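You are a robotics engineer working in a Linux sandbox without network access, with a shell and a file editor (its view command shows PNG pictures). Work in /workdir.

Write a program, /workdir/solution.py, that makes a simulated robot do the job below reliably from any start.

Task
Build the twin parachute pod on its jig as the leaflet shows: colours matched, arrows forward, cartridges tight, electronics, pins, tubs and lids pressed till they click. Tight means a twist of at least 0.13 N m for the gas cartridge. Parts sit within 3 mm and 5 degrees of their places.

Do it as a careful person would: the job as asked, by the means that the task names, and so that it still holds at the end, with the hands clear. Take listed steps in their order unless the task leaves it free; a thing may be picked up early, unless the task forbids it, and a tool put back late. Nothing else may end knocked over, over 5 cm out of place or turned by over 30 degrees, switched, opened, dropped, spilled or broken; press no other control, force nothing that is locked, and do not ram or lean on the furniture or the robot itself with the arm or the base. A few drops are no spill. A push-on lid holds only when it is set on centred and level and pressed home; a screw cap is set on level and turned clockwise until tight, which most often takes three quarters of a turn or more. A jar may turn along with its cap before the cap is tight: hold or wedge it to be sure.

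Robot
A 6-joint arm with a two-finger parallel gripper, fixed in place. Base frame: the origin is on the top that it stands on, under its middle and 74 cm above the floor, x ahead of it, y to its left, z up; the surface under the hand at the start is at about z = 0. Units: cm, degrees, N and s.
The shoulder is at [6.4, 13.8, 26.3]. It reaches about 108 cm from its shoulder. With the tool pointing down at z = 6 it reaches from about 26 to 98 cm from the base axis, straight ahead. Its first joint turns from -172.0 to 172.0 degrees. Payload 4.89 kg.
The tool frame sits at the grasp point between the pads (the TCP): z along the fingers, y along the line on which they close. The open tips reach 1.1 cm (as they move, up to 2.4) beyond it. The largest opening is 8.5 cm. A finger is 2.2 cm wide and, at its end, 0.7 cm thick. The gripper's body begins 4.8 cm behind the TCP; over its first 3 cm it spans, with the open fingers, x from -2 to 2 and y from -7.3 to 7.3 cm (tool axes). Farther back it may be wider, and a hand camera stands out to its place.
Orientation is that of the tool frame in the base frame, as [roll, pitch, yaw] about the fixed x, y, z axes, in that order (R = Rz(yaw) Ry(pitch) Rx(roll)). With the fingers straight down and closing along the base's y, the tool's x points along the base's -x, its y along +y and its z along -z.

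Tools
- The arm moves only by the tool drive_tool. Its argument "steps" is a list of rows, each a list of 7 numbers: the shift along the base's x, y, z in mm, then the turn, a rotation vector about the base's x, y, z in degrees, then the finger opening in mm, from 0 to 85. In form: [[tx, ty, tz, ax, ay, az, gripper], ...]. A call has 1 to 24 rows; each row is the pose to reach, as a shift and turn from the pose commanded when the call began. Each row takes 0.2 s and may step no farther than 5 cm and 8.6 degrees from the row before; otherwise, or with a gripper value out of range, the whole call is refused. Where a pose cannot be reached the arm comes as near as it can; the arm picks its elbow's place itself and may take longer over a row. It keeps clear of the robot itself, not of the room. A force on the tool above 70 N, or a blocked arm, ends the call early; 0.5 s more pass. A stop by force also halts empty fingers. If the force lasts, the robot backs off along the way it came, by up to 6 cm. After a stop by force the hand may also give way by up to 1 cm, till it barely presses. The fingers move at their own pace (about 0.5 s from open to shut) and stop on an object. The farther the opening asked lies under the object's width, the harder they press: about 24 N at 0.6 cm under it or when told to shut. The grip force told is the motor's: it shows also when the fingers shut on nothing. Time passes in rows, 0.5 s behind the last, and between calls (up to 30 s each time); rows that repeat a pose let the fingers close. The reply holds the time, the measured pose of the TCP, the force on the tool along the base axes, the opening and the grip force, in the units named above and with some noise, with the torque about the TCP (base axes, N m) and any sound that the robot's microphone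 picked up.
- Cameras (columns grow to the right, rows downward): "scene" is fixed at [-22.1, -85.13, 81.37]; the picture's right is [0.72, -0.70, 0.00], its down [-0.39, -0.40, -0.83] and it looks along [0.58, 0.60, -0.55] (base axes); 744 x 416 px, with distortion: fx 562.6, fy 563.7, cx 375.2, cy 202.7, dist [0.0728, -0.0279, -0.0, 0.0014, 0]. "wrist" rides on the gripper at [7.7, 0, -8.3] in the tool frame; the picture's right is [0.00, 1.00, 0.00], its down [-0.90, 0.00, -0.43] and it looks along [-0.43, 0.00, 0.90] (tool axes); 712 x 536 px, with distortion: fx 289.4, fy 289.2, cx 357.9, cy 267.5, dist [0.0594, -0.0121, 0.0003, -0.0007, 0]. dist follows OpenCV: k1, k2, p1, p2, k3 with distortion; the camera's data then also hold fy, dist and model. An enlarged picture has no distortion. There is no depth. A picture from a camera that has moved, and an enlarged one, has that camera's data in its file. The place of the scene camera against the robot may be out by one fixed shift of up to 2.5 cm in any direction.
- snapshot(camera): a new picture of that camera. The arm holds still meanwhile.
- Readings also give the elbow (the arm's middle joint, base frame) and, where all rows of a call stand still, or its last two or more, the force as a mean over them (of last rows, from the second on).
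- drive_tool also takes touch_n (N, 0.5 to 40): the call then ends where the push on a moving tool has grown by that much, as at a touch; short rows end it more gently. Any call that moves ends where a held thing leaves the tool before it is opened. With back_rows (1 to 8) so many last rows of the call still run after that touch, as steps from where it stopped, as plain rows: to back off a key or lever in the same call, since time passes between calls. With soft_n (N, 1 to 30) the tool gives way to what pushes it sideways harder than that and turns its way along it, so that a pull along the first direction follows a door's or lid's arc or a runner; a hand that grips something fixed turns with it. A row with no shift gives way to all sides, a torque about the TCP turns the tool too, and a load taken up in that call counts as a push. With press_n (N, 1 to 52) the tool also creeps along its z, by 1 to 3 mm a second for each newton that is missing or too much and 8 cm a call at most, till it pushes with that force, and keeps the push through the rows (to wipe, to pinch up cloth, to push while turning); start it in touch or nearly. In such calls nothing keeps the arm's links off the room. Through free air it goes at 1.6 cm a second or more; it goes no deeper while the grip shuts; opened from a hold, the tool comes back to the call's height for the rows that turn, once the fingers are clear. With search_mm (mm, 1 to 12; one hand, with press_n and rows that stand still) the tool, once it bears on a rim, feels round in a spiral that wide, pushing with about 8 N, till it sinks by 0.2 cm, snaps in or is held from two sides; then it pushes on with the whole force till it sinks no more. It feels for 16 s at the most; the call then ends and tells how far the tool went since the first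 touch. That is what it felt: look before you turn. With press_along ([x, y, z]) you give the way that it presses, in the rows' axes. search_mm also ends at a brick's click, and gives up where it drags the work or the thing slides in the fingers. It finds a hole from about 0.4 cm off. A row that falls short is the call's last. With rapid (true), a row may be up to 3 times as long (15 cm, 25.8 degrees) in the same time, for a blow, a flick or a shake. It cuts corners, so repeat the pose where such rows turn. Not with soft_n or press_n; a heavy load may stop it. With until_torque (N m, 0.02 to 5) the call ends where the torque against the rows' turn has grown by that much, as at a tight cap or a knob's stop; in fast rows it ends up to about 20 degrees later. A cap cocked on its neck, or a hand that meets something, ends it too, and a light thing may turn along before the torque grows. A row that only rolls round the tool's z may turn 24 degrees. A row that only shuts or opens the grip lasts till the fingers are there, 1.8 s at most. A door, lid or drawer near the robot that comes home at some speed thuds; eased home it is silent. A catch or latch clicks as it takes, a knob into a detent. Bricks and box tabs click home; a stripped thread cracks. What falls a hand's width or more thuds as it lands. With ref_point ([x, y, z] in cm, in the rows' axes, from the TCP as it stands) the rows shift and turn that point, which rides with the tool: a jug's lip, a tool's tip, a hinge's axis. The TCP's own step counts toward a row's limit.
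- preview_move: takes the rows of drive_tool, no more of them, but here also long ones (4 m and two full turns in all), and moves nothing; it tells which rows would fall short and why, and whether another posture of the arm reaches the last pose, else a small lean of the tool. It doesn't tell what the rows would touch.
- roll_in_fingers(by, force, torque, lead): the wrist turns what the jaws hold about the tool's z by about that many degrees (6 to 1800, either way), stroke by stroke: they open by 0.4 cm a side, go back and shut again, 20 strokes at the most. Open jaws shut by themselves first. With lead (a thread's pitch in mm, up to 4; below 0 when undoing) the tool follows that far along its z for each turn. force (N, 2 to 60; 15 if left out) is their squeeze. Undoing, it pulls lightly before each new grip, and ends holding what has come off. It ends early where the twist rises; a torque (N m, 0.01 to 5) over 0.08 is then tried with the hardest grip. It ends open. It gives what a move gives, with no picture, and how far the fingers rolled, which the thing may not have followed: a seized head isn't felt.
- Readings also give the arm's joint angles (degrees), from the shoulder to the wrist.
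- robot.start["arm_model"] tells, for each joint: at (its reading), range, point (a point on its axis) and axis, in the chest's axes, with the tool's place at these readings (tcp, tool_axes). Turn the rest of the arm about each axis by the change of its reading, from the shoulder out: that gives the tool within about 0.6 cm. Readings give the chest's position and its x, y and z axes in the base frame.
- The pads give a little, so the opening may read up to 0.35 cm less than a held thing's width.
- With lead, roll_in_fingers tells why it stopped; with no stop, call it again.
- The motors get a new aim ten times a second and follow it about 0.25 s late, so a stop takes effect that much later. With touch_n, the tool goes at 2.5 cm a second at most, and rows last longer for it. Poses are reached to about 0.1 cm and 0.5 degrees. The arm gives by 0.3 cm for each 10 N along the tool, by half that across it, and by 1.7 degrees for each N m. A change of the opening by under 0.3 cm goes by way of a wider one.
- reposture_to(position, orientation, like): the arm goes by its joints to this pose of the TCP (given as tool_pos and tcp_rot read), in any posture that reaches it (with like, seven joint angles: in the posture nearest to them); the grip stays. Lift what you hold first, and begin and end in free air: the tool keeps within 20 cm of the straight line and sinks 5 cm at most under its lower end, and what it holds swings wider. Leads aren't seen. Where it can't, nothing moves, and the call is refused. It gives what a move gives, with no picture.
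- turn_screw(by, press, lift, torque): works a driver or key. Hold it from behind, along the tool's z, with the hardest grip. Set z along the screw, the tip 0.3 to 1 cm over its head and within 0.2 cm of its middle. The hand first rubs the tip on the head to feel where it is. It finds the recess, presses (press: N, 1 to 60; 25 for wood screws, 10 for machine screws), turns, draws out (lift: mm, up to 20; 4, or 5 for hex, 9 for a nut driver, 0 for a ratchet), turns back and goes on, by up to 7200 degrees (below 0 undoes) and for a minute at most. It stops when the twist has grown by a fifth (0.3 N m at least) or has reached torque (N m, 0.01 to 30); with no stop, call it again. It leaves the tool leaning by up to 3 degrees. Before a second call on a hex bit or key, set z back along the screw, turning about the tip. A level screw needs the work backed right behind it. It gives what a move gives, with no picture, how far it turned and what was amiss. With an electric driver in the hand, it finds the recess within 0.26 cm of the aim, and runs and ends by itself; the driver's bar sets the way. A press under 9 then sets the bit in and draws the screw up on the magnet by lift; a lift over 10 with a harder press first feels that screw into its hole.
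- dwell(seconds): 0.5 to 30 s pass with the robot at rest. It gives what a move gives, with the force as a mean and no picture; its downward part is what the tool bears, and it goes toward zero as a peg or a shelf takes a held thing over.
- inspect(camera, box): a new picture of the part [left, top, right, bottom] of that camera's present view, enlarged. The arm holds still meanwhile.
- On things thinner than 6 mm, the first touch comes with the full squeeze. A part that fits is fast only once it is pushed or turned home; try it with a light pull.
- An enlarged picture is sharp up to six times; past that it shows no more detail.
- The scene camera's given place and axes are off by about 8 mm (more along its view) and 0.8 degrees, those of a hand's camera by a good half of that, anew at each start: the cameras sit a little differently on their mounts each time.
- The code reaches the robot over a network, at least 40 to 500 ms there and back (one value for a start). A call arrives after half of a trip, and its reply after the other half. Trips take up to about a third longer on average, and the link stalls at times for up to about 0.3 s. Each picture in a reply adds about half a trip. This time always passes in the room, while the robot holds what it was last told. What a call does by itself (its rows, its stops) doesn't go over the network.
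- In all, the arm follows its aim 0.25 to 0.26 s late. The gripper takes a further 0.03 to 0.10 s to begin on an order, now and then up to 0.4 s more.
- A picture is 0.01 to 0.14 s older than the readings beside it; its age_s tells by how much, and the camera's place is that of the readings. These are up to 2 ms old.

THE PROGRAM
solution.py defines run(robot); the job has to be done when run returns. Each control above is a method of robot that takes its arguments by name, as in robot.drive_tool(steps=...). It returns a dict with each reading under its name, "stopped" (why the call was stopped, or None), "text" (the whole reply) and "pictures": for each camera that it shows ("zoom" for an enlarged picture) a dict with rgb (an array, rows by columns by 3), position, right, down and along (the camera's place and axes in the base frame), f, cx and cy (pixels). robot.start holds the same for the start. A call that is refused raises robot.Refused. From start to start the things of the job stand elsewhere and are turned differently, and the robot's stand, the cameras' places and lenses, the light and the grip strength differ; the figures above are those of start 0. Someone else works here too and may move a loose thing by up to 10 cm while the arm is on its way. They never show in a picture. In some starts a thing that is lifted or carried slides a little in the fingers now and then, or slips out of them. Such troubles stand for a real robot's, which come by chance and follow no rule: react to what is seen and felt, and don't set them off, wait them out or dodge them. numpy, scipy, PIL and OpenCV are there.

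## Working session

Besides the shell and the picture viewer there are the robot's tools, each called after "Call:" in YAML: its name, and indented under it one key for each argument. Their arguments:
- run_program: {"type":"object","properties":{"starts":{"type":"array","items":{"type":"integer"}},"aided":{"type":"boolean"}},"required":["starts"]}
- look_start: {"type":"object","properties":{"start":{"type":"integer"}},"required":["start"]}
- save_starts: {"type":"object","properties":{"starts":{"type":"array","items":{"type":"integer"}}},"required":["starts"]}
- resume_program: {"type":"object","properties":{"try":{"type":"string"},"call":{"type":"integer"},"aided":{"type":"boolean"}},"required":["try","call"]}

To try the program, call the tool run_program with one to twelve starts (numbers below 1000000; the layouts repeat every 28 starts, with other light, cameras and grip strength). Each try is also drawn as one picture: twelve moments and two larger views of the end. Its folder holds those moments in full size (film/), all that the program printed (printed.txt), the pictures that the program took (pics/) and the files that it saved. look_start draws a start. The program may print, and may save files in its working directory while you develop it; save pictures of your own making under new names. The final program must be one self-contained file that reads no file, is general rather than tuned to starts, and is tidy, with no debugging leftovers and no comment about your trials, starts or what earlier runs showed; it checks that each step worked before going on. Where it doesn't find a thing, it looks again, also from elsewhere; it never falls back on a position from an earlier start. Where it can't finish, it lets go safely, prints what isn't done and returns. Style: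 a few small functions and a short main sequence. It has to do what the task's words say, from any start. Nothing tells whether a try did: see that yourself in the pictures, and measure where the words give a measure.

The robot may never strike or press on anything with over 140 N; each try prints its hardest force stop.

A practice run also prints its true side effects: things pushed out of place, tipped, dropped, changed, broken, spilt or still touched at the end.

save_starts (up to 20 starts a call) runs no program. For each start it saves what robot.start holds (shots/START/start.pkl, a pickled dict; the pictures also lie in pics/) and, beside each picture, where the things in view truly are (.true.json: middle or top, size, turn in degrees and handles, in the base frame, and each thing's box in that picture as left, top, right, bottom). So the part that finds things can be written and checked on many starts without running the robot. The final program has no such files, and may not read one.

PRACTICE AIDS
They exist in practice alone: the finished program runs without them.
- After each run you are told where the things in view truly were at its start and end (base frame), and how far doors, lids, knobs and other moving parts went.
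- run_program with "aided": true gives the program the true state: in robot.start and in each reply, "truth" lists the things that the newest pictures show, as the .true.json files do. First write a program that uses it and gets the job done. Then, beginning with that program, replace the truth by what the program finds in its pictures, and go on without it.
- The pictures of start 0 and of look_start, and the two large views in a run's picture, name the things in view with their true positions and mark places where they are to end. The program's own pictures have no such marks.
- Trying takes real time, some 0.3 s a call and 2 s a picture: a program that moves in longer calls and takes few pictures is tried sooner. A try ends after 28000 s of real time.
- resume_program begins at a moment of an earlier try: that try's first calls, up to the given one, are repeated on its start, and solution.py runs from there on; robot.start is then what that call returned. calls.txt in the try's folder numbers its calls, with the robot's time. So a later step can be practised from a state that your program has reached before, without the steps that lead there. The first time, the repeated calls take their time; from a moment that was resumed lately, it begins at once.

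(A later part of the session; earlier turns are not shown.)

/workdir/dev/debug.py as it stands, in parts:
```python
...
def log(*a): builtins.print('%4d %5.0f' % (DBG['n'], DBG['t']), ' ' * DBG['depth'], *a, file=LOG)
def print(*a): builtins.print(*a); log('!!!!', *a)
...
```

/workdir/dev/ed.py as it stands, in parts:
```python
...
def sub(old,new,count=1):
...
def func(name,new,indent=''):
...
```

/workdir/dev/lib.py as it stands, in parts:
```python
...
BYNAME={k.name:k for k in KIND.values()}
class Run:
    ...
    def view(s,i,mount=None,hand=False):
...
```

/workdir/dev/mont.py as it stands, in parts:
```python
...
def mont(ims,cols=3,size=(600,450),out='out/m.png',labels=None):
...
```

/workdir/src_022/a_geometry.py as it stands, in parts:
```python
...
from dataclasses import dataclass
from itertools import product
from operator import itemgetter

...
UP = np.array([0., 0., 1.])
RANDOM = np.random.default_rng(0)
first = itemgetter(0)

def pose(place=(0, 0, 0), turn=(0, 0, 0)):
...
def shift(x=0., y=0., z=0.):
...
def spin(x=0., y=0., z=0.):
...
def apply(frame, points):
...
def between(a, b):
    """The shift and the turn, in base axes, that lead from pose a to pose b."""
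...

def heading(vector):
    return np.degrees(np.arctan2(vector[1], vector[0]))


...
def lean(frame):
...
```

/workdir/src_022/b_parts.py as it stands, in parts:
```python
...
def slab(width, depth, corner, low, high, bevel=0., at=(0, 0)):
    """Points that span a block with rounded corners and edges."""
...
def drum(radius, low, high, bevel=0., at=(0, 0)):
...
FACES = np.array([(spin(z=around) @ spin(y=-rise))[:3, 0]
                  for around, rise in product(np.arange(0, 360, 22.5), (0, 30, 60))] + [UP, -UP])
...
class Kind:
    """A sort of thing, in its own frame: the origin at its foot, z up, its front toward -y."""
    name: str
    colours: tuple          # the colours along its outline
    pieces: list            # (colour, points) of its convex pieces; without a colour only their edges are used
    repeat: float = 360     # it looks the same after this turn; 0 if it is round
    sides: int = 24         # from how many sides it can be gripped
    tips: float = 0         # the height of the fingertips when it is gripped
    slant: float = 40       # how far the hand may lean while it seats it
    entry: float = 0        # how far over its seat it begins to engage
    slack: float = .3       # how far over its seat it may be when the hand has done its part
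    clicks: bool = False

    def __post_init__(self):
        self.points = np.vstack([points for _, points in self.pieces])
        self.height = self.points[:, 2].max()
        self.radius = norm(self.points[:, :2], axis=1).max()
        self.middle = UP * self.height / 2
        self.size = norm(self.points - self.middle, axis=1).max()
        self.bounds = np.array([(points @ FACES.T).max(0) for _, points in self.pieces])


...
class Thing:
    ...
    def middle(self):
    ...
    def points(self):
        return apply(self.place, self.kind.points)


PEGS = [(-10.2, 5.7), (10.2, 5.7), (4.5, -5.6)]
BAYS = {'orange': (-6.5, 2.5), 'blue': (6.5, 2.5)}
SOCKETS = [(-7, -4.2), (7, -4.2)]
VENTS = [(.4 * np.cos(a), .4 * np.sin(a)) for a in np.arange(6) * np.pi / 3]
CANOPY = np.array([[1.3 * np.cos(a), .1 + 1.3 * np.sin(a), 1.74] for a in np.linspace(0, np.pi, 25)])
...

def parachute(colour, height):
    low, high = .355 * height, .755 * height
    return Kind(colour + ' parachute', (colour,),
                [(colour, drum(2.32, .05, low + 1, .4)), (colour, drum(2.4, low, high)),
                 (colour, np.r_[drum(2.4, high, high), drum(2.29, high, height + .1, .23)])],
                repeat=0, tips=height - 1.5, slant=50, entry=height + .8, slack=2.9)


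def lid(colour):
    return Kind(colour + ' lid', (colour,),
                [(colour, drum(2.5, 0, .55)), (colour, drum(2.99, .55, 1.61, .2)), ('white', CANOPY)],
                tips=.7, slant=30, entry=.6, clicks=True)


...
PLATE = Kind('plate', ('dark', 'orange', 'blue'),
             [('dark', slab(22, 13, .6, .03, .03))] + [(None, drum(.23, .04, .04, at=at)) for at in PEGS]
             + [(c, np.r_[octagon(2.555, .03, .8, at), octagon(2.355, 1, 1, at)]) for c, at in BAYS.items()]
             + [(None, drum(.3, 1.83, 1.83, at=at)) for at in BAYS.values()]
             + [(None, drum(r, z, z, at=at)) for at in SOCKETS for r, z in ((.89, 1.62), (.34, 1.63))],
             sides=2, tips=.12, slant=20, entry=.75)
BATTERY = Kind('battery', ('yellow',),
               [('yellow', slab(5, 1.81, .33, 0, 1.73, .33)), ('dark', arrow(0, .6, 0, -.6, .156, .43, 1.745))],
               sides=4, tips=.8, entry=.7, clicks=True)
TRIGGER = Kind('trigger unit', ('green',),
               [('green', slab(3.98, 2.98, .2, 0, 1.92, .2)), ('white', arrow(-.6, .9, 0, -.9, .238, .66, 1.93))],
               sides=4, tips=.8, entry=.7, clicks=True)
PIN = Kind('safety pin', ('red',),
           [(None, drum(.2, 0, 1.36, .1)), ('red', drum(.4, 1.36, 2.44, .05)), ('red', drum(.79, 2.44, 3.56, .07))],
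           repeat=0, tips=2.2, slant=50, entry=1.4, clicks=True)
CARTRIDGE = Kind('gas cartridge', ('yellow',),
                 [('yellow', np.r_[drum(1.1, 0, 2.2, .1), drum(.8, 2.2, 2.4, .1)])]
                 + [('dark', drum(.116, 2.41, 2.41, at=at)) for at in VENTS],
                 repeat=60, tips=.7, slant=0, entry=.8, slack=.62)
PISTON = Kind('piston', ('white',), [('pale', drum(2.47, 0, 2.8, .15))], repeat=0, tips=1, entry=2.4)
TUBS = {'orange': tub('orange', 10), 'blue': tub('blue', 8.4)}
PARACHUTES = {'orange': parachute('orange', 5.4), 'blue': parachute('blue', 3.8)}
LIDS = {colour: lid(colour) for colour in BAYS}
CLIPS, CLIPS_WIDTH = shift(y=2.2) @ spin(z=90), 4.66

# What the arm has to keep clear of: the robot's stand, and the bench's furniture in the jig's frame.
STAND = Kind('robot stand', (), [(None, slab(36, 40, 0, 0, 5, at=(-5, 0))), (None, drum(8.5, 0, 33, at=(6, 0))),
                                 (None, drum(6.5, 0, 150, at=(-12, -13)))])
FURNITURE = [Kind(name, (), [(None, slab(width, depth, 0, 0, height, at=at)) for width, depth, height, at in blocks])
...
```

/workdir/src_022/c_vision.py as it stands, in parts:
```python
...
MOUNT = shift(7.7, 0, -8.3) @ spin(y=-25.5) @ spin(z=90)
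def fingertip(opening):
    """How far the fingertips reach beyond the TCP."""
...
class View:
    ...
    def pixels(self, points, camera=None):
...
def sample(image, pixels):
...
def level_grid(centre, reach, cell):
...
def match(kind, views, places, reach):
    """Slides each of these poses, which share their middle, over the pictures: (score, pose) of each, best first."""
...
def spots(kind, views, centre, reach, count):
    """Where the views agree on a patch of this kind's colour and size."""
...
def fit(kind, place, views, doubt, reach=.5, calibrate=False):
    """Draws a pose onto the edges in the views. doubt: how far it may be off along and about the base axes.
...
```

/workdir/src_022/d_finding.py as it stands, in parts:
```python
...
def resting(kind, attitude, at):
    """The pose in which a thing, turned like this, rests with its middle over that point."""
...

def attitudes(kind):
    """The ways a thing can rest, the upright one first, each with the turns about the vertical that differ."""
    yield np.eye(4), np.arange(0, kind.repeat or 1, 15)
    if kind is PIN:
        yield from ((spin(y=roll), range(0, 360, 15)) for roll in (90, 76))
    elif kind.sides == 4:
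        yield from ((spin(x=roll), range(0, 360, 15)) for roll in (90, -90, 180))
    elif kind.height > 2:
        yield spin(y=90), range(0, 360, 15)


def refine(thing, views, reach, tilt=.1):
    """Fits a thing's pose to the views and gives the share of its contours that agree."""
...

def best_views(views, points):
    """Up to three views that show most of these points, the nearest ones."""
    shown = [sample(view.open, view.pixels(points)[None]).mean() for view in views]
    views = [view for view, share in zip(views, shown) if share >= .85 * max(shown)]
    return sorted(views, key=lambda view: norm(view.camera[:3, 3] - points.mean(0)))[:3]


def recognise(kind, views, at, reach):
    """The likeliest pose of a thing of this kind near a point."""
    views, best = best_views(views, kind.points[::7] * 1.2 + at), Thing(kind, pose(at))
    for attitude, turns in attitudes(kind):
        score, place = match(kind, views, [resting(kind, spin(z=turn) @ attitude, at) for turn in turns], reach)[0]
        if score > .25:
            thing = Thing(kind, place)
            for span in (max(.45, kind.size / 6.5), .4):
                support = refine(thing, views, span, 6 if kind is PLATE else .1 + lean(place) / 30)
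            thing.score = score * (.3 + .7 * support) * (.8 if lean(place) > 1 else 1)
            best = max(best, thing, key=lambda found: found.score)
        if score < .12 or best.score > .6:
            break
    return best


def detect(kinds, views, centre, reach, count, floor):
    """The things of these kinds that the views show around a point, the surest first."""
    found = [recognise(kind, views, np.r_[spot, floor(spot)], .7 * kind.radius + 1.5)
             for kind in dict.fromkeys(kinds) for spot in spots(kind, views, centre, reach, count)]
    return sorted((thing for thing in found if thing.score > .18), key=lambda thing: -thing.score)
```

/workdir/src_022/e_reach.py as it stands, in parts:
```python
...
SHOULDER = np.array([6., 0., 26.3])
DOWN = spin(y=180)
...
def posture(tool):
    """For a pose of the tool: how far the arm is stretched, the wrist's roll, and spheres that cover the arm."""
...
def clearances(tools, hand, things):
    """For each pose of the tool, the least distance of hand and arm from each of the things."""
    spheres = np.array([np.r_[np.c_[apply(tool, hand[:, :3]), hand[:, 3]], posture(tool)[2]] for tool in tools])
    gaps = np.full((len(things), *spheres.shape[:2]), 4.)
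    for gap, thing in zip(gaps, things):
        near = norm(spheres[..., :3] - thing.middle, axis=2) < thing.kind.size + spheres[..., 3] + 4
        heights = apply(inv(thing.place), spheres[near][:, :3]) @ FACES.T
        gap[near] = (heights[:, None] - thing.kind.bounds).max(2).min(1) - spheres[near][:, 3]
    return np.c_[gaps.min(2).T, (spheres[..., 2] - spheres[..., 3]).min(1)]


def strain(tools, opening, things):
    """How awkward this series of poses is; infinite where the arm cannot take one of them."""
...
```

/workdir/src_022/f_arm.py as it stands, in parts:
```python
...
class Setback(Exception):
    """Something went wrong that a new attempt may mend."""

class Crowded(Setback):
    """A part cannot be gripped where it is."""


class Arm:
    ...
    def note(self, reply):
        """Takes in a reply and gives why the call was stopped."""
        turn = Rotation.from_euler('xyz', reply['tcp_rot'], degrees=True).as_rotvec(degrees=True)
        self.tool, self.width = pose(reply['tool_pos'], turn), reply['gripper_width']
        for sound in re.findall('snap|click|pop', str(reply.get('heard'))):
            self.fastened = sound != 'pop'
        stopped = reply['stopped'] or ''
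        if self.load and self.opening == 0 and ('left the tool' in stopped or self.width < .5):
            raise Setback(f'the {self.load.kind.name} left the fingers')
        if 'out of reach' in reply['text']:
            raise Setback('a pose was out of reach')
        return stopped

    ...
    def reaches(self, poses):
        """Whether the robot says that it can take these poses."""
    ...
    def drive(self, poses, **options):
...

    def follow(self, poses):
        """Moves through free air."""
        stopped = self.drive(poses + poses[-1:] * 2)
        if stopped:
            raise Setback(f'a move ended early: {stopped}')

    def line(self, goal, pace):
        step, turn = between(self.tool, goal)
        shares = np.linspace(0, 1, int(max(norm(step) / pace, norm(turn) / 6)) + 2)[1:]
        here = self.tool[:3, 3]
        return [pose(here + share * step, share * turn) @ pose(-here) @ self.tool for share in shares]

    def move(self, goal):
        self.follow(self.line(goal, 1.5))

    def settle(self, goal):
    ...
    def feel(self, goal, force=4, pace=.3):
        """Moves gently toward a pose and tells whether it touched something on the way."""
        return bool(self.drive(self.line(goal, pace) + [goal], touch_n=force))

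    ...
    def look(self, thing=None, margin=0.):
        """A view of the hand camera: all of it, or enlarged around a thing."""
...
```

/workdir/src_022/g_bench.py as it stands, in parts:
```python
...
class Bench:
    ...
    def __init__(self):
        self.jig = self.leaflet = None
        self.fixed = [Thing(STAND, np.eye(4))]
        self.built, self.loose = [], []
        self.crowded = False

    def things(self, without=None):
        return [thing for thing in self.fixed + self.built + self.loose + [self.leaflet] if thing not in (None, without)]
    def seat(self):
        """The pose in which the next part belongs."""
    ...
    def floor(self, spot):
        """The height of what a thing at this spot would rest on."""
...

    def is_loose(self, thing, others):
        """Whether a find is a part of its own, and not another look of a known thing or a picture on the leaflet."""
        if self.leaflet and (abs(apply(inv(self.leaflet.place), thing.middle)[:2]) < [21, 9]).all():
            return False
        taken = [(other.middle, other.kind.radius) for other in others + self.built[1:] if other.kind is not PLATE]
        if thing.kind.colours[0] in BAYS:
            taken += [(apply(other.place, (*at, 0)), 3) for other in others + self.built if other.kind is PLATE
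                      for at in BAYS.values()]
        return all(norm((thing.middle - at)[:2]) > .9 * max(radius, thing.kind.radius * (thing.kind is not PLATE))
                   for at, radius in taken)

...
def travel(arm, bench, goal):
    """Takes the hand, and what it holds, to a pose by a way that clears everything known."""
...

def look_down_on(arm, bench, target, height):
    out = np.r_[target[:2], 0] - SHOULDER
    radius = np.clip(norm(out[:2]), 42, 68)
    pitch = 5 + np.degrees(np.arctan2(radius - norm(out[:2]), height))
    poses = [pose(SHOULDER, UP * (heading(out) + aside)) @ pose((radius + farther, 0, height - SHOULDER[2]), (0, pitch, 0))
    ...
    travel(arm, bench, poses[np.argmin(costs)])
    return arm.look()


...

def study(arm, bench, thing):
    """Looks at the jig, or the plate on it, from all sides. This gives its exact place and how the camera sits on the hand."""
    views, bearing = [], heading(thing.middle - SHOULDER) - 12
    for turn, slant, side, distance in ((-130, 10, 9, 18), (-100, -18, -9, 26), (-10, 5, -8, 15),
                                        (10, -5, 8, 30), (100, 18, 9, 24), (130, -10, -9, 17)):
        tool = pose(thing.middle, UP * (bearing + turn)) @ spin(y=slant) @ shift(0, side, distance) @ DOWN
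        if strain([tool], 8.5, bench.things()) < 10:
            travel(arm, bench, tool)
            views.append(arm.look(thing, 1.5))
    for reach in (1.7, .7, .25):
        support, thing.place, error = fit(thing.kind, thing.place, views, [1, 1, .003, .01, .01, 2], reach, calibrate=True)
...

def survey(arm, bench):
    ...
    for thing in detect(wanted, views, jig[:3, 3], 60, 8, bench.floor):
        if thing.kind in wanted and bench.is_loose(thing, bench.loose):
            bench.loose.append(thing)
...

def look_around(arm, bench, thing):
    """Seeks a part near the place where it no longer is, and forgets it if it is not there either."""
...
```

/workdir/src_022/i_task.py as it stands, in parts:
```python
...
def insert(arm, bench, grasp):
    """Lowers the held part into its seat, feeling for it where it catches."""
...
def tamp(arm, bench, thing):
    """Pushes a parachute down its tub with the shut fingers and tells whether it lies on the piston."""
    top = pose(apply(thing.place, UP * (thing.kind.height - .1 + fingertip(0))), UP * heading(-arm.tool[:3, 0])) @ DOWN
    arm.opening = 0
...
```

Call:
run_program:
  starts: [26,10]
  aided: true

```text
start 26: the program ran to its end; ended at 376 s after 289 calls; force stops 0; side effects: none; picture: runs/024_start26/film.png
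truly, at the start (base frame, cm): carrier plate middle [32.0, -18.8, 1.4], turned 143.0 degrees; white piston middle [68.6, -54.1, 1.4], turned 84.0 degrees; orange packed parachute middle [70.1, -14.3, 2.7], turned 61.0 degrees; white piston middle [70.9, -27.9, 1.4], turned -1.0 degrees; blue packed parachute middle [53.8, -53.8, 1.9], turned 28.0 degrees; green trigger unit middle [58.6, 3.3, 1.0], turned -19.0 degrees; yellow backup battery middle [36.5, 14.9, 0.9], turned 143.0 degrees; gas cartridge middle [61.7, -9.8, 1.2], turned -7.0 degrees; gas cartridge middle [55.6, -36.9, 1.2], turned 109.0 degrees; orange tub middle [40.2, -41.2, 5.0], turned -166.0 degrees; blue tub middle [66.1, -36.6, 4.2], turned 79.0 degrees; orange lid middle [76.4, -43.5, 0.8], turned 139.0 degrees; blue lid middle [81.1, -11.4, 0.8], turned -21.0 degrees; red safety pin middle [39.1, -8.1, 1.8], turned -13.0 degrees; red safety pin middle [49.4, -1.8, 1.8], turned -144.0 degrees; leaflet middle [67.7, 14.2, 13.3], turned -46.0 degrees
truly, at the end (base frame, cm): carrier plate middle [32.0, -18.8, 1.4], turned 143.0 degrees; white piston middle [51.3, -48.1, 1.4], turned 160.0 degrees; orange packed parachute middle [70.1, -14.3, 2.7], turned 61.0 degrees; white piston middle [70.9, -27.9, 1.4], turned -1.0 degrees; blue packed parachute middle [54.0, -54.1, 1.9], turned 29.0 degrees; green trigger unit middle [58.6, 3.3, 1.0], turned -19.0 degrees; yellow backup battery middle [36.5, 14.9, 0.9], turned 143.0 degrees; gas cartridge middle [64.0, -6.7, 1.1], turned 180.0 degrees; gas cartridge middle [55.6, -36.9, 1.2], turned 109.0 degrees; orange tub middle [40.2, -41.2, 5.0], turned -166.0 degrees; blue tub middle [86.7, -26.6, 2.9], turned 150.0 degrees; orange lid middle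 [64.6, -49.4, 2.9], turned 152.0 degrees; blue lid middle [81.1, -11.4, 0.8], turned -21.0 degrees; red safety pin middle [39.1, -8.1, 1.8], turned -13.0 degrees; red safety pin middle [49.4, -1.8, 1.8], turned -144.0 degrees; hank of rope middle [110.3, -24.0, 4.4], turned -41.0 degrees
gas cartridge Crowded('there is no room to grip the gas cartridge')

start 10: the program ran to its end; ended at 495 s after 292 calls; force stops 0; side effects: none; picture: runs/024_start10/film.png
truly, at the start (base frame, cm): carrier plate middle [26.0, 26.0, 2.9], turned 0.0 degrees; white piston middle [102.0, 29.3, 1.4], turned 10.0 degrees; orange packed parachute middle [55.5, 47.0, 2.7], turned -28.0 degrees; white piston middle [86.6, 15.9, 1.4], turned 138.0 degrees; blue packed parachute middle [85.5, 43.3, 1.9], turned 9.0 degrees; green trigger unit middle [49.8, 19.0, 1.0], turned 74.0 degrees; yellow backup battery middle [49.0, 9.3, 0.9], turned 56.0 degrees; gas cartridge middle [68.6, 44.0, 1.2], turned 119.0 degrees; gas cartridge middle [59.6, 14.0, 1.2], turned -67.0 degrees; orange tub middle [94.2, 36.4, 5.0], turned -173.0 degrees; blue tub middle [82.6, 51.6, 4.2], turned 26.0 degrees; orange lid middle [73.9, 13.3, 0.8], turned -51.0 degrees; blue lid middle [85.2, 2.4, 0.8], turned 27.0 degrees; red safety pin middle [40.3, 42.0, 1.8], turned 177.0 degrees; red safety pin middle [49.3, 46.7, 1.8], turned 39.0 degrees
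truly, at the end (base frame, cm): carrier plate middle [26.0, 26.0, 2.9], turned 0.0 degrees; white piston middle [102.0, 29.3, 1.4], turned 10.0 degrees; orange packed parachute middle [77.0, 27.5, 2.4], turned 30.0 degrees; white piston middle [86.6, 15.9, 1.4], turned 138.0 degrees; blue packed parachute middle [63.3, 3.4, 1.9], turned 36.0 degrees; gas cartridge middle [68.6, 44.0, 1.2], turned 119.0 degrees; gas cartridge middle [59.6, 14.0, 1.2], turned -67.0 degrees; orange tub middle [94.2, 36.4, 5.0], turned -173.0 degrees; blue tub middle [82.6, 51.6, 4.2], turned 26.0 degrees; orange lid middle [73.9, 13.3, 0.8], turned -51.0 degrees; blue lid middle [78.7, 3.6, 0.8], turned 38.0 degrees; red safety pin middle [40.3, 42.0, 1.8], turned 177.0 degrees; red safety pin middle [49.3, 46.7, 1.8], turned 39.0 degrees
orange tub Crowded('there is no room to grip the orange tub')
blue lid AttributeError("'NoneType' object has no attribute 'width'")
```

```bash
cd /workdir && grep -hE "AROUND|!!!!" runs/024*/log.txt | sed -E "s/  */ /g; s/'name': '[a-z ]*', //g; s/'(box|size|foot_top_z)': \[[^]]*\],? ?//g" | cut -c1-190
```

```text
 63 162 AROUND blue parachute [v17 v18 v19 v20] [{'centre': [64.9, 3.5, 2.4], 'yaw': -179.0, 'tilt': 90, }]
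 94 233 AROUND blue parachute [v24 v25 v26 v27] [{'centre': [63.3, 3.4, 1.9], 'yaw': 36.0, 'tilt': 180, }]
 188 330 AROUND orange parachute [v32 v33 v34] [{'centre': [77.0, 27.5, 2.4], 'yaw': 30.0, 'tilt': 90, }]
 226 397 AROUND trigger unit [v39 v40 v41] [{'centre': [36.9, 9.6, 2.0], 'yaw': 51.0, 'tilt': 90, }]
 260 458 AROUND trigger unit [v45 v46 v47] [{'centre': [37.1, 9.4, 1.0], 'yaw': -86.0, 'tilt': 180, }]
 260 458 !!!! orange tub Crowded('there is no room to grip the orange tub')
 290 490 !!!! blue lid AttributeError("'NoneType' object has no attribute 'width'")
 71 142 AROUND gas cartridge [v18 v19 v20] [{'centre': [64.0, -6.7, 1.1], 'yaw': 180.0, 'tilt': 90, }, {'centre': [55.6, -36.9, 1.2], 'yaw': 109.0, 'tilt': 0, }]
 74 142 !!!! gas cartridge Crowded('there is no room to grip the gas cartridge')
 160 208 AROUND piston [v25 v26 v27] [{'centre': [51.4, -47.6, 2.5], 'yaw': 120.0, 'tilt': 90, }, {'centre': [70.9, -27.9, 1.4], 'yaw': -1.0, 'tilt': 0, }]
 196 262 AROUND piston [v31 v32 v33] [{'centre': [51.3, -48.1, 1.4], 'yaw': 160.0, 'tilt': 180, }, {'centre': [70.9, -27.9, 1.4], 'yaw': -1.0, 'tilt': 0, }]
 241 318 AROUND orange lid [v38 v39 v40] [{'centre': [64.6, -49.4, 2.9], 'yaw': 152.0, 'tilt': 97, }]
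 289 375 AROUND blue tub [v45 v46 v47] [{'centre': [86.7, -26.6, 2.9], 'yaw': 150.0, 'tilt': 90, }]
```

```bash
cd /workdir && cat > dev/raw.py <<'E'
exec(open('/workdir/dev/lib.py').read())
ims=[];L=[]
for a in sys.argv[1:]:
    n,ids=a.split(':');R=Run(n)
    for i in ids.split(','): ims.append((255*(R.view(int(i)).rgb[...,::-1].clip(0,255)/255)**.7).astype(np.uint8));L.append(n[-2:]+' v'+i)
c=min(len(ims),int(os.environ.get('C',5)));w=int(os.environ.get('W',320));mont(ims,c,(w,w*3//4),'/workdir/out/a.png',L)
E
python3 dev/raw.py 024_start10:17,18,19,20,24,32,33,45,39 024_start26:18,19,20,25,26,31,38,39,45,46,47
```

```text
(no output)
```

View /workdir/out/a.png

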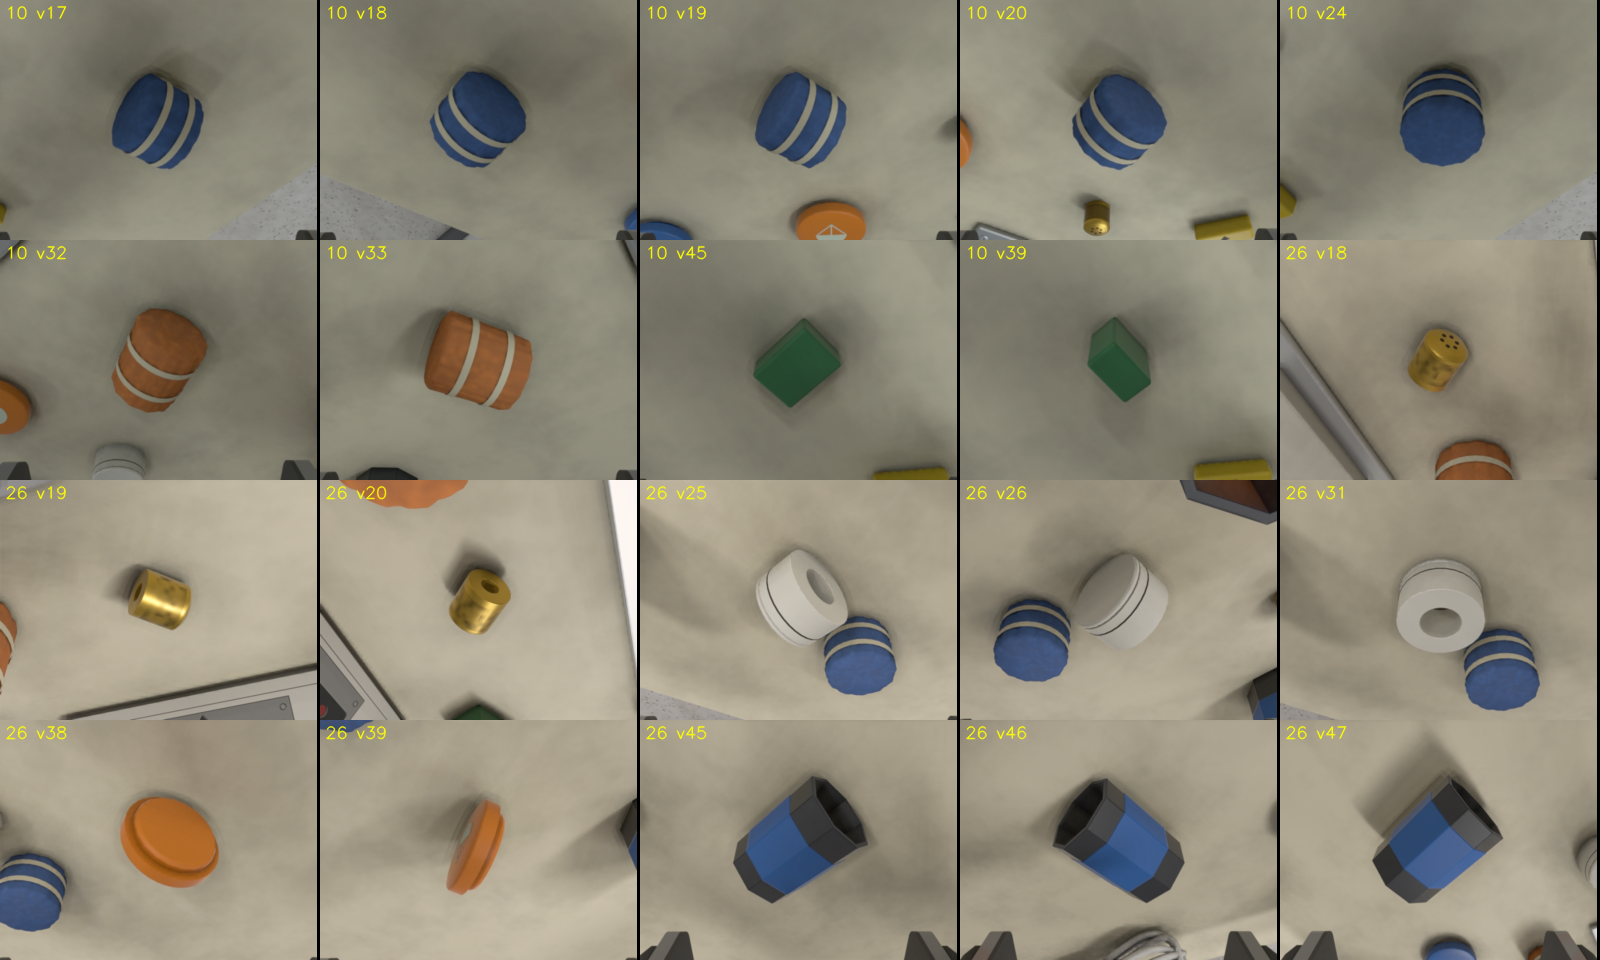

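```bash
cd /workdir && grep -h "fit plate" runs/021_start12/log.txt | tail -1 | cut -c1-90; cat > dev/t23.py <<'E'
exec(open('/workdir/dev/lib.py').read())
R=Run('021_start12')
st,name,P0,ids,(s,P,_)=[f for f in R.fits if f[1]=='plate' and 'study' in f[0]][-1]
m=R.D['views'][ids[-1]+1][3];ims=[]
for i in (ids[0],ids[2],ids[5]):
    v=R.view(i,m);g=apply(P,level_grid((0,0,0),7,.028))[::-1]
    im=(255*(sample(v.rgb,v.pixels(g))[...,::-1].clip(0,255)/255)**.5).astype(np.uint8).copy()
    for k in range(-6,7):
        cv2.line(im,(int(250+k/.028),0),(int(250+k/.028),8),(0,255,255));cv2.line(im,(0,int(250+k/.028)),(8,int(250+k/.028)),(0,255,255))
    ims.append(im);print(apply(inv(P),v.camera[:3,3]))
cv2.imwrite('out/a.png',np.hstack(ims))
E
python3 dev/t23.py
```

```text
  62   136   fit plate [v18 v19 v20 v21 v22 v23] 0.76 moved [-0.  0. -0.] [-0.    0.    0.
[ 9.18 -1.27 27.46]
[-5.24 -8.49 24.32]
[14.94  0.19 23.91]
```

View /workdir/out/a.png

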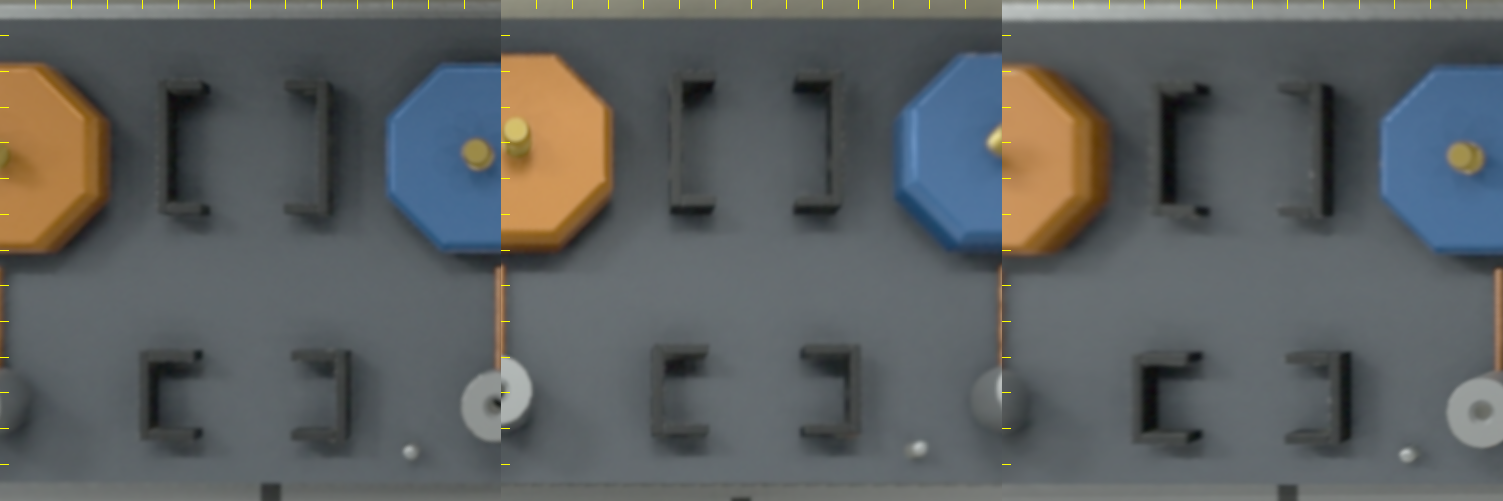

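```bash
cd /workdir && cat > /tmp/e1.py <<'E'
import sys; sys.path.insert(0,'/workdir/dev')
from ed import *
sub("from itertools import product\n","from itertools import product\n")
sub('''def heading(vector):''','''def line(a, b, pace):
    """The poses that lead straight from a to b, in steps no longer than pace and than a row may turn."""
    step, turn = between(a, b)
    shares = np.linspace(0, 1, int(max(norm(step) / pace, norm(turn) / 8)) + 2)[1:]
    return [pose(a[:3, 3] + share * step, share * turn) @ pose(-a[:3, 3]) @ a for share in shares]


def heading(vector):''')
sub('''    repeat: float = 360 ''','''    marks: tuple = ()       # the same for the flat marks on its top and its foot
    repeat: float = 360 ''')
sub('''        self.points = np.vstack([points for _, points in self.pieces])
''','''        self.pieces += self.marks
        self.points = np.vstack([points for _, points in self.pieces])
''')
sub('''        return apply(self.place, self.kind.points)
''','''        return apply(self.place, self.kind.points)

    def distances(self, points):
        """How far each of the points is from the thing; below zero inside it."""
        heights = apply(inv(self.place), points) @ FACES.T
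        return (heights[:, None] - self.kind.bounds).max(2).min(1)
''')
sub('''(colour, drum(2.99, .55, 1.61, .2)), ('white', CANOPY)],''','''(colour, drum(2.99, .55, 1.61, .2))], [('white', CANOPY)],''')
sub('''1.73, .33)), ('dark',''','''1.73, .33))], [('dark',''')
sub('''1.92, .2)), ('white',''','''1.92, .2))], [('white',''')
sub('''drum(.8, 2.2, 2.4, .1)])]
                 + [('dark', drum(.116, 2.41, 2.41, at=at)) for at in VENTS],''','''drum(.8, 2.2, 2.4, .1)])],
                 [('dark', drum(.116, 2.41, 2.41, at=at)) for at in VENTS] + [(None, drum(.45, 0, 0))],''')
sub('''[('pale', drum(2.47, 0, 2.8, .15))], repeat=0, tips=1, entry=2.4)''','''[('pale', drum(2.47, 0, 2.8, .15))], [(None, drum(1.22, 0, 0))],
              repeat=0, tips=1, entry=2.4)''')
sub('''        heights = apply(inv(thing.place), spheres[near][:, :3]) @ FACES.T
        gap[near] = (heights[:, None] - thing.kind.bounds).max(2).min(1) - spheres[near][:, 3]
''','''        gap[near] = thing.distances(spheres[near][:, :3]) - spheres[near][:, 3]
''')
func('attitudes','''
def attitudes(kind, known):
    """The ways a thing can rest, the known one first, each with the turns about the vertical that are worth a try."""
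    yield known, np.arange(0, kind.repeat or 1, 15) if lean(known) < 2 else range(-30, 31, 10)
    if kind is not PLATE:
        for tipped in [(0, 0), (180, 0), (0, 90)] + [(90, 0)] * (kind.sides == 4) + [(0, 76)] * (kind is PIN):
            yield spin(*tipped), range(0, 360 if tipped[1] or kind.sides < 24 else 1, 15)
''')
func('recognise','''
def recognise(guess, views, reach, tilt=.1):
    """The likeliest pose of a thing within reach of a guess. tilt: how far it may lean from a way of resting."""
    kind, best = guess.kind, Thing(guess.kind, guess.place)
    at = np.r_[guess.middle[:2], max(0, guess.points[:, 2].min())]
    for rank, (attitude, turns) in enumerate(attitudes(kind, pose(-guess.place[:3, 3]) @ guess.place)):
        score, place = match(kind, views, [resting(kind, spin(z=turn) @ attitude, at) for turn in turns], reach)[0]
        if score > .25:
            thing = Thing(kind, place)
            for span in (max(.45, kind.size / 6.5), .4):
                support = refine(thing, views, span, 6 if kind is PLATE else max(tilt, min(lean(place), 5)))
            thing.score = score * (.3 + .7 * support) * (.8 if rank else 1)
            best = max(best, thing, key=sureness)
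        if score < .12 or best.score > .6:
            break
    return best


def marked(thing, views):
    """How well the views show the marks on the thing's ends where its pose has them; a half if all face away."""
    scores = []
    for z, outward in ((0, -1), (thing.kind.height, 1)):
        marks = [np.int32(points[:, :2] / .04 + 50.5) for _, points in thing.kind.marks if points[0, 2] == z]
        stencil = cv2.fillPoly(np.zeros((101, 101), np.uint8), marks, 1)
        x, y, width, depth = cv2.boundingRect(stencil)
        inner, outer = (np.s_[y - rim:y + depth + rim, x - rim:x + width + rim] for rim in (3, 8))
        for view in views:
            eye = apply(inv(thing.place), view.camera[:3, 3]) - UP * z
            if marks and eye[2] * outward > .3 * norm(eye):
                face = sample(view.rgb, view.pixels(apply(thing.place, level_grid(UP * z, 2, .04)))).mean(2)
                scores.append(abs(cv2.matchTemplate(face[outer], np.float32(stencil[inner]), cv2.TM_CCOEFF_NORMED)).max())
    return np.mean(scores or .6)


def orient(thing, views):
    """Of the poses with much the same outline, gives the one that the edges and the marks bear out best."""
    kind, twins = thing.kind, []
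    for roll in range(0, 360, 90 if kind is BATTERY else 180):
        rolled = Thing(kind, thing.place @ pose(kind.middle, (roll, 0, 0)) @ pose(-kind.middle))
        support = refine(rolled, views, .45, 10)
        for turn in np.arange(0, kind.repeat or 1, 180 if kind.sides == 4 else 360 / kind.sides):
            twin = Thing(kind, rolled.place @ spin(z=turn))
            twins.append((support + 2 * marked(twin, views), twin))
    return max(twins, key=first)[1]
''')
func('detect','''
def detect(kinds, views, centre, reach, count, floor):
    """The things of these kinds that the views show around a point, the surest first."""
    guesses = [Thing(kind, shift(*spot, floor(spot)))
               for kind in dict.fromkeys(kinds) for spot in spots(kind, views, centre, reach, count)]
    found = [recognise(guess, best_views(views, guess), .7 * guess.kind.radius + 1.5) for guess in guesses]
    return sorted((thing for thing in found if thing.score > .18), key=sureness, reverse=True)
''')
func('best_views','''
def best_views(views, thing):
    """Up to three views that show most of a thing, the nearest ones."""
    points = apply(thing.place, thing.kind.points[::7] * 1.2)
    shown = [sample(view.open, view.pixels(points)[None]).mean() for view in views]
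    views = [view for view, share in zip(views, shown) if share >= .85 * max(shown)]
    return sorted(views, key=lambda view: norm(view.camera[:3, 3] - thing.middle))[:3]
''')
sub("from operator import itemgetter","from operator import attrgetter, itemgetter")
sub("first = itemgetter(0)","first, sureness = itemgetter(0), attrgetter('score')")
E
python3 /tmp/e1.py && cat > dev/t24.py <<'E'
exec(open('/workdir/dev/lib.py').read())
for n in ('024_start10','024_start26'):
    R=Run(n)
    for l in open(f'runs/{n}/log.txt'):
        m=re.search(r'AROUND (.*?) \[(.*?)\] (.*)',l)
        if not m: continue
        k=BYNAME[m[1]];V=[R.view(int(i[1:])) for i in m[2].split()];o=eval(m[3])[0];t0=time.time()
        g=Thing(k,shift(o['centre'][0]+.7,o['centre'][1]-.5,0))
        F=[recognise(Thing(k,shift(z=h)@g.place),V,2,15) for h in (0,1.5,3)];t=max(F,key=sureness)
        tw=[]
        for roll in (0,180):
            r=Thing(k,t.place@pose(k.middle,(roll,0,0))@pose(-k.middle));s=refine(r,V,.45,10)
            tw.append((round(s,2),round(float(max(marked(Thing(k,r.place@spin(z=a)),V) for a in np.arange(0,k.repeat or 1,180 if k.sides==4 else 360/k.sides))),2)))
        t=orient(t,V);s=refine(t,V,.3,10)
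        print(m[1],m[2][:3],[round(f.score,2) for f in F],tw,'%.2f'%s,t.middle-o['centre'],'lean %.0f/%d'%(lean(t.place),o['tilt']),'%.1fs'%(time.time()-t0))
E
python3 dev/t24.py | sed 's/np.float64//g'
```

```text
blue parachute v17 [(0.36), (0.18), (0.09)] [((0.48), 0.6), ((0.49), 0.6)] 0.49 [ 0.01 -0.    0.07] lean 90/90 2.1s
blue parachute v24 [(0.63), (0.27), (0.17)] [((0.68), 0.6), ((0.38), 0.6)] 0.68 [-0.01  0.03  0.05] lean 0/180 1.7s
orange parachute v32 [(0.38), (0.17), (0.09)] [((0.42), 0.6), ((0.56), 0.6)] 0.56 [-0.01  0.1  -0.  ] lean 90/90 1.6s
trigger unit v39 [(0.57), (0.28), (0.14)] [((0.83), 0.6), ((0.71), 0.95)] 0.98 [ 0.01 -0.01  0.04] lean 90/90 3.2s
trigger unit v45 [(0.71), (0.22), (0.12)] [((0.98), 0.6), ((0.61), 0.12)] 0.98 [-0.06 -0.05 -0.04] lean 180/180 2.8s
gas cartridge v18 [(0.6), (0.14), 0] [((0.87), 0.83), ((0.56), 0.23)] 0.87 [-0.01  0.    0.05] lean 90/90 2.0s
piston v25 [(0.33), (0.27), (0.16)] [((0.57), 0.03), ((0.73), 0.83)] 0.72 [ 0.02 -0.01  0.04] lean 88/90 1.4s
piston v31 [(0.52), (0.28), (0.18)] [((0.8), 0.6), ((0.73), 0.88)] 0.74 [-0.02 -0.02  0.06] lean 179/180 1.3s
orange lid v38 [(0.4), (0.18), (0.19)] [((0.58), 0.87), ((0.37), 0.32)] 0.68 [-0.02 -0.02  0.02] lean 97/97 2.1s
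blue tub v45 [(0.58), (0.37), (0.11)] [((0.82), 0.6), ((0.39), 0.6)] 0.82 [0.02 0.04 0.03] lean 90/90 1.8s
```

```bash
cd /workdir && cat > dev/t25.py <<'E'
exec(open('/workdir/dev/lib.py').read())
cases=[]
R=Run('024_start10')
for l in open('runs/024_start10/log.txt'):
    m=re.search(r'AROUND (.*? parachute) \[(.*?)\] (.*)',l)
    if m:
        k=BYNAME[m[1]];V=[R.view(int(i[1:])) for i in m[2].split()];o=eval(m[3])[0]
        t=recognise(Thing(k,shift(*o['centre'][:2],0)),V,2,15);cases.append((m[1].split()[0],t.place,V,o['centre']))
for n in ('021_start12','021_start13','021_start14','021_start7','020_start4'):
    R=Run(n)
    for st,name,P0,ids,(s,P,_) in R.fits:
        if 'parachute' in name and len(ids)==2 and 'detect' not in st:
            V=[R.view(i) for i in ids];cases.append((name.split()[0],P,V,V[1].truth[name][0]['centre']))
def model(c,x):
    h={'orange':5.4,'blue':3.8}[c];re_,bev,rm,f,w,rb,e=x
    a,b,c2,d=f*h-w,f*h+w,(1-f)*h-w,(1-f)*h+w
    return Kind('p',(c,),[(c,np.r_[drum(re_,-e,a,bev),drum(rm,a,a)]),(None,drum(rb,a,b)),(c,drum(rm,b,c2)),(None,drum(rb,c2,d)),(c,np.r_[drum(rm,d,d),drum(re_,d,h+e,bev)])]),h
def ev(x,show=False):
    S=[]
    for c,P,V,T in cases:
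        k,h=model(c,x);s,Q,_=fit(k,P,V,[.5,.5,.5,3,3,5],.25);S.append(s)
        if show: print(c,len(V),'%.2f'%s,apply(Q,UP*h/2)-T,'old %.2f'%fit(PARACHUTES[c],P,V,[.5,.5,.5,3,3,5],.25)[0])
    return np.mean(S[:3])/2+np.mean(S[3:])/2
x=np.array([2.3,.28,2.38,.3,.17,2.42,0]);best=ev(x)
for st in (1,1,.5):
    for i,d in enumerate([.04,.08,.03,.02,.04,.03,.05]):
        for sg in (1,-1):
            y=x.copy();y[i]+=sg*d*st;v=ev(y)
            if v>best: best,x=v,y;break
    print(x.round(3).tolist(),best)
ev(x,True)
E
python3 dev/t25.py
```

```text
[2.26, 0.28, 2.38, 0.3, 0.17, 2.42, -0.05] 0.8069450863123051
[2.3, 0.28, 2.38, 0.3, 0.21, 2.39, -0.05] 0.8380153919380819
[2.3, 0.32, 2.38, 0.3, 0.21, 2.405, -0.05] 0.850085715923286
blue 4 0.86 [ 0.01 -0.04  0.07] old 0.50
blue 4 0.82 [-0.01  0.03  0.  ] old 0.66
orange 3 0.85 [0.03 0.04 0.03] old 0.55
orange 2 0.86 [-0.03  0.02  0.05] old 0.77
blue 2 0.88 [ 0.01 -0.04 -0.03] old 0.84
orange 2 0.85 [-0.07 -0.01  0.08] old 0.77
blue 2 0.77 [ 0.   -0.11 -0.03] old 0.82
orange 2 0.85 [ 0.04 -0.01  0.03] old 0.81
blue 2 0.86 [-0.02 -0.03  0.01] old 0.79
orange 2 0.87 [0.04 0.1  0.03] old 0.82
blue 2 0.89 [-0.05  0.08  0.04] old 0.81
orange 2 0.88 [-0.03  0.    0.02] old 0.80
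blue 2 0.87 [0.02 0.02 0.04] old 0.81
```

```bash
cd /workdir && cat > /tmp/e2.py <<'E'
import sys; sys.path.insert(0,'/workdir/dev')
from ed import *
func('parachute','''
def parachute(colour, height):
    a, b, c, d = np.add.outer([.3 * height, .7 * height], [-.21, .21]).ravel()
    return Kind(colour + ' parachute', (colour,),
                [(colour, np.r_[drum(2.3, .05, a, .32), drum(2.38, a, a)]), (None, drum(2.4, a, b)),
                 (colour, drum(2.38, b, c)), (None, drum(2.4, c, d)),
                 (colour, np.r_[drum(2.38, d, d), drum(2.3, d, height - .05, .32)])],
                repeat=0, tips=height - 1.5, slant=50, entry=height + .8, slack=2.9)
''')
sub("thing.kind.height - .1 + fingertip(0)","thing.kind.height + fingertip(0)")
sub("twins.append((support + 2 * marked(twin, views), twin))","twins.append((support + 2 * marked(twin, views) - lean(twin.place) / 1800, twin))")
sub('''has them; a half if all face away."""''','''has them; middling if all face away."""''')
sub("drum(6.5, 0, 150, at=(-12, -13))","drum(7, 0, 150, at=(-12, -13))")
sub('''CLIPS, CLIPS_WIDTH = shift(y=2.2) @ spin(z=90), 4.66
''','''CLIPS = Kind('clips', (), [(None, slab(1.2, depth, 0, 0, .7, at=(side * x, y)))
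                           for x, y, depth in ((1.73, 2.8, 3.6), (2.2, -4, 2.4)) for side in (-1, 1)])
PLATE_GRIP, PLATE_GRIP_WIDTH = shift(y=2.2) @ spin(z=90), 4.66      # across the trigger unit's clips
''')

# ---- arm
func('follow','''
    def follow(self, poses):
        """Moves through free air. Where that ends early, backs off the way it came."""
        way = [self.tool]
        for goal in poses:
            way += line(way[-1], goal, 4.6)
        try:
            stopped = self.drive(way[1:] + way[-1:] * 2)
        except OutOfReach:
            passed = np.argmin([norm(place - self.tool) for place in way])
            self.drive(line(self.tool, way[max(0, passed - 2)], 2))
            raise
        if stopped:
            raise Setback(f'a move ended early: {stopped}')
''','    ')
s=open('src/f_arm.py').read();a=s.index('    def line(');b=s.index('    def move(');open('src/f_arm.py','w').write(s[:a]+s[b:])
sub("self.follow(self.line(goal, 1.5))","self.follow(line(self.tool, goal, 1.5))")
sub("self.drive(self.line(goal, pace)","self.drive(line(self.tool, goal, pace)")
sub("raise Setback('a pose was out of reach')","raise OutOfReach('a pose was out of reach')")
sub('''class Crowded(Setback):''','''class OutOfReach(Setback):
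    """The arm fell short of a pose."""


class Crowded(Setback):''')

# ---- bench
sub('''        self.crowded = False

''','''        self.misses = []        # poses of the tool in which a grip has failed
        self.crowded = False

''')
func('is_loose','''
    def is_loose(self, thing):
        """Whether a find is a part of its own, and not another look of a known thing or a picture on the leaflet."""
        if (abs(apply(inv(self.leaflet.place), thing.middle)[:2]) < [21, 9]).all():
            return False
        colour, taken = thing.kind.colours[0], []
        for other in self.loose + self.built:
            if other.kind is PLATE:
                taken += [(apply(other.place, (*at, 0)), 3) for bay, at in BAYS.items() if bay == colour]
            elif colour in other.kind.colours or thing.score < .4:
                taken.append((other.middle, max(other.kind.girth, thing.kind.girth * (thing.kind is not PLATE))))
        return all(norm((thing.middle - at)[:2]) > .9 * radius for at, radius in taken)
''','    ')
sub('''        self.middle = UP''','''        self.girth = self.points[:, 1].max()
        self.middle = UP''')
sub("bench.is_loose(thing, bench.loose)","bench.is_loose(thing)")
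func('look_down_on','''
def take_station(arm, bench, poses):
    """Travels to the first of these poses that is easy for the arm, and tells whether there is one."""
    costs = [strain([tool], 8.5, bench.things()) + rank / 2 for rank, tool in enumerate(poses)]
    for rank in np.argsort(costs):
        if costs[rank] < 12 and arm.reaches([poses[rank]]):
            arm.opening = 8.5
            travel(arm, bench, poses[rank])
            return True
    return False


def look_down_on(arm, bench, target, height):
    out = np.r_[target[:2], 0] - SHOULDER
    radius = np.clip(norm(out[:2]), 42, 68)
    pitch = 5 + np.degrees(np.arctan2(radius - norm(out[:2]), height))
    take_station(arm, bench, [pose(SHOULDER, UP * (heading(out) + aside))
                              @ pose((radius + farther, 0, height - SHOULDER[2]), (0, pitch, 0)) @ DOWN @ pose(-MOUNT[:3, 3])
                              for aside, farther in product((0, 12, -12, 24), (0, 8, -8, 16))])
    return arm.look()


def circle(arm, bench, thing, stations, margin):
    """Enlarged views of a thing. A station is the hand's turn, slant, offset to the side and distance."""
    views = []
    for turn, slant, side, distance in stations:
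        frame = pose(thing.middle, UP * (heading(thing.middle - SHOULDER) - 12))
        poses = [frame @ spin(y=inward) @ spin(z=turn) @ spin(y=slant * share) @ shift(0, side, distance + farther) @ DOWN
                 for inward, share, farther in product((0, -20, 20, -40), (1, .3), (0, 7))]
        if take_station(arm, bench, poses):
            views.append(arm.look(thing, margin))
    return views or [arm.look()]
''')
func('study','''
def study(arm, bench, thing):
    """Looks at the jig, or the plate on it, from all sides. This gives its exact place and how the camera sits on the hand."""
    views = circle(arm, bench, thing, ((-130, 10, 9, 18), (-100, -18, -9, 26), (-10, 5, -8, 15),
                                       (10, -5, 8, 30), (100, 18, 9, 24), (130, -10, -9, 17)), 1.5)
    for reach in (1.7, .7, .25):
        support, thing.place, error = fit(thing.kind, thing.place, views, [1, 1, .003, .01, .01, 2], reach, calibrate=True)
        arm.mount = arm.mount @ error
    return support
''')
func('look_around','''
def examine(arm, bench, guess):
    """Looks at a part from all sides to tell how it lies and what it rests on."""
    views = circle(arm, bench, guess, [(turn, -20, 0, 13) for turn in (-135, -45, 45, 135)], 4)
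    found = max((recognise(Thing(guess.kind, shift(z=rise) @ guess.place), views, 2.5, 15) for rise in (0, 1.5, -1.5, 3)),
                key=sureness)
    thing = recognise(orient(found, views), views, .5, 10)
    if lean(thing.place) < 2:
        thing.place = pose(thing.place[:3, 3], UP * heading(thing.place[:3, 0]))
    return thing


def look_around(arm, bench, thing):
    """Seeks a part near the place where it was thought to be, and forgets it if it is not there."""
    bench.loose.remove(thing)
    views = [look_down_on(arm, bench, thing.middle + RANDOM.uniform(-6, 6, 3), height) for height in (34, 42)]
    guesses = filter(bench.is_loose, detect([thing.kind], views, thing.middle * [1, 1, 0], 24, 6, bench.floor))
    for guess in [*guesses][:2] + [thing]:
        found = examine(arm, bench, guess)
        if found.score > .4 and (bench.is_loose(found) or norm(between(found.place, bench.seat())[0]) < 3):
            bench.loose.insert(0, found)
            return
''')
E
python3 /tmp/e2.py; cat > dev/t26.py <<'E'
exec(open('/workdir/dev/lib.py').read())
for r in (30,45,60,75,90,100):
    m=SHOULDER*[1,1,0]+[r,0,1];out=[]
    for turn in (-135,-45,45,135):
        frame=pose(m,UP*(heading(m-SHOULDER)-12))
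        opt=list(product((0,-20,20,-40),(1,.3),(0,7)))
        P=[frame@spin(y=i)@spin(z=turn)@spin(y=-20*s)@shift(0,0,13+f)@DOWN for i,s,f in opt]
        c=[strain([t],8.5,[Thing(STAND,np.eye(4))])+k/2 for k,t in enumerate(P)];k=np.argmin(c);e=(P[k]@MOUNT)[:3,3]-m
        out.append('%s c%.0f roll %d az %d obl %d'%(opt[k],c[k],posture(P[0])[1],heading(e),np.degrees(np.arccos(e[2]/norm(e)))))
    print(r,' | '.join(out))
E
python3 dev/t26.py
```

```text
30 (0, 1, 0) c1 roll 139 az 33 obl 39 | (0, 0.3, 0) c1 roll 48 az 123 obl 25 | (0, 0.3, 7) c2 roll -93 az -147 obl 21 | (0, 1, 0) c2 roll -160 az -57 obl 39
45 (0, 1, 0) c1 roll 142 az 33 obl 39 | (0, 1, 0) c1 roll 51 az 123 obl 39 | (0, 1, 0) c1 roll -65 az -147 obl 39 | (0, 1, 0) c1 roll -150 az -57 obl 39
60 (0, 1, 0) c1 roll 143 az 33 obl 39 | (0, 1, 0) c1 roll 52 az 123 obl 39 | (0, 1, 0) c1 roll -54 az -147 obl 39 | (0, 1, 0) c1 roll -145 az -57 obl 39
75 (0, 1, 0) c1 roll 144 az 33 obl 39 | (0, 1, 0) c1 roll 52 az 123 obl 39 | (0, 1, 0) c1 roll -49 az -147 obl 39 | (0, 1, 0) c1 roll -141 az -57 obl 39
90 (-20, 1, 0) c3 roll 144 az 58 obl 28 | (0, 1, 0) c1 roll 53 az 123 obl 39 | (0, 1, 0) c1 roll -45 az -147 obl 39 | (-20, 1, 0) c3 roll -138 az -82 obl 28
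100 (-20, 0.3, 0) c5 roll 145 az 81 obl 18 | (-20, 0.3, 0) c4 roll 53 az 140 obl 42 | (0, 1, 0) c1 roll -44 az -147 obl 39 | (-20, 0.3, 0) c4 roll -137 az -105 obl 18
```

```bash
cd /workdir && grep -h "previ" runs/024*/log.txt runs/021*/log.txt | sed -E 's/  */ /g; s/.*would fall short: //; s/short by.*//' | sort | uniq -c | sort -rn | head -12 | cut -c1-150
```

```text
     64 row 5, 6 (row 5: joint 6 at its end (1 is at the shoulder); 
     35 row 4, 5, 6 (row 4: joint 6 at its end (1 is at the shoulder); 
     27 row 4, 5 (row 4: joint 6 at its end (1 is at the shoulder); 
     12 row 5 (row 5: joint 6 at its end (1 is at the shoulder); 
      3 row 4, 5 (row 4: joint 3 at its end (1 is at the shoulder); 
      2 row 5, 6 (row 5: joint 3 at its end (1 is at the shoulder); 
      2 row 5 (row 5: the arm would meet the robot's body; 
```

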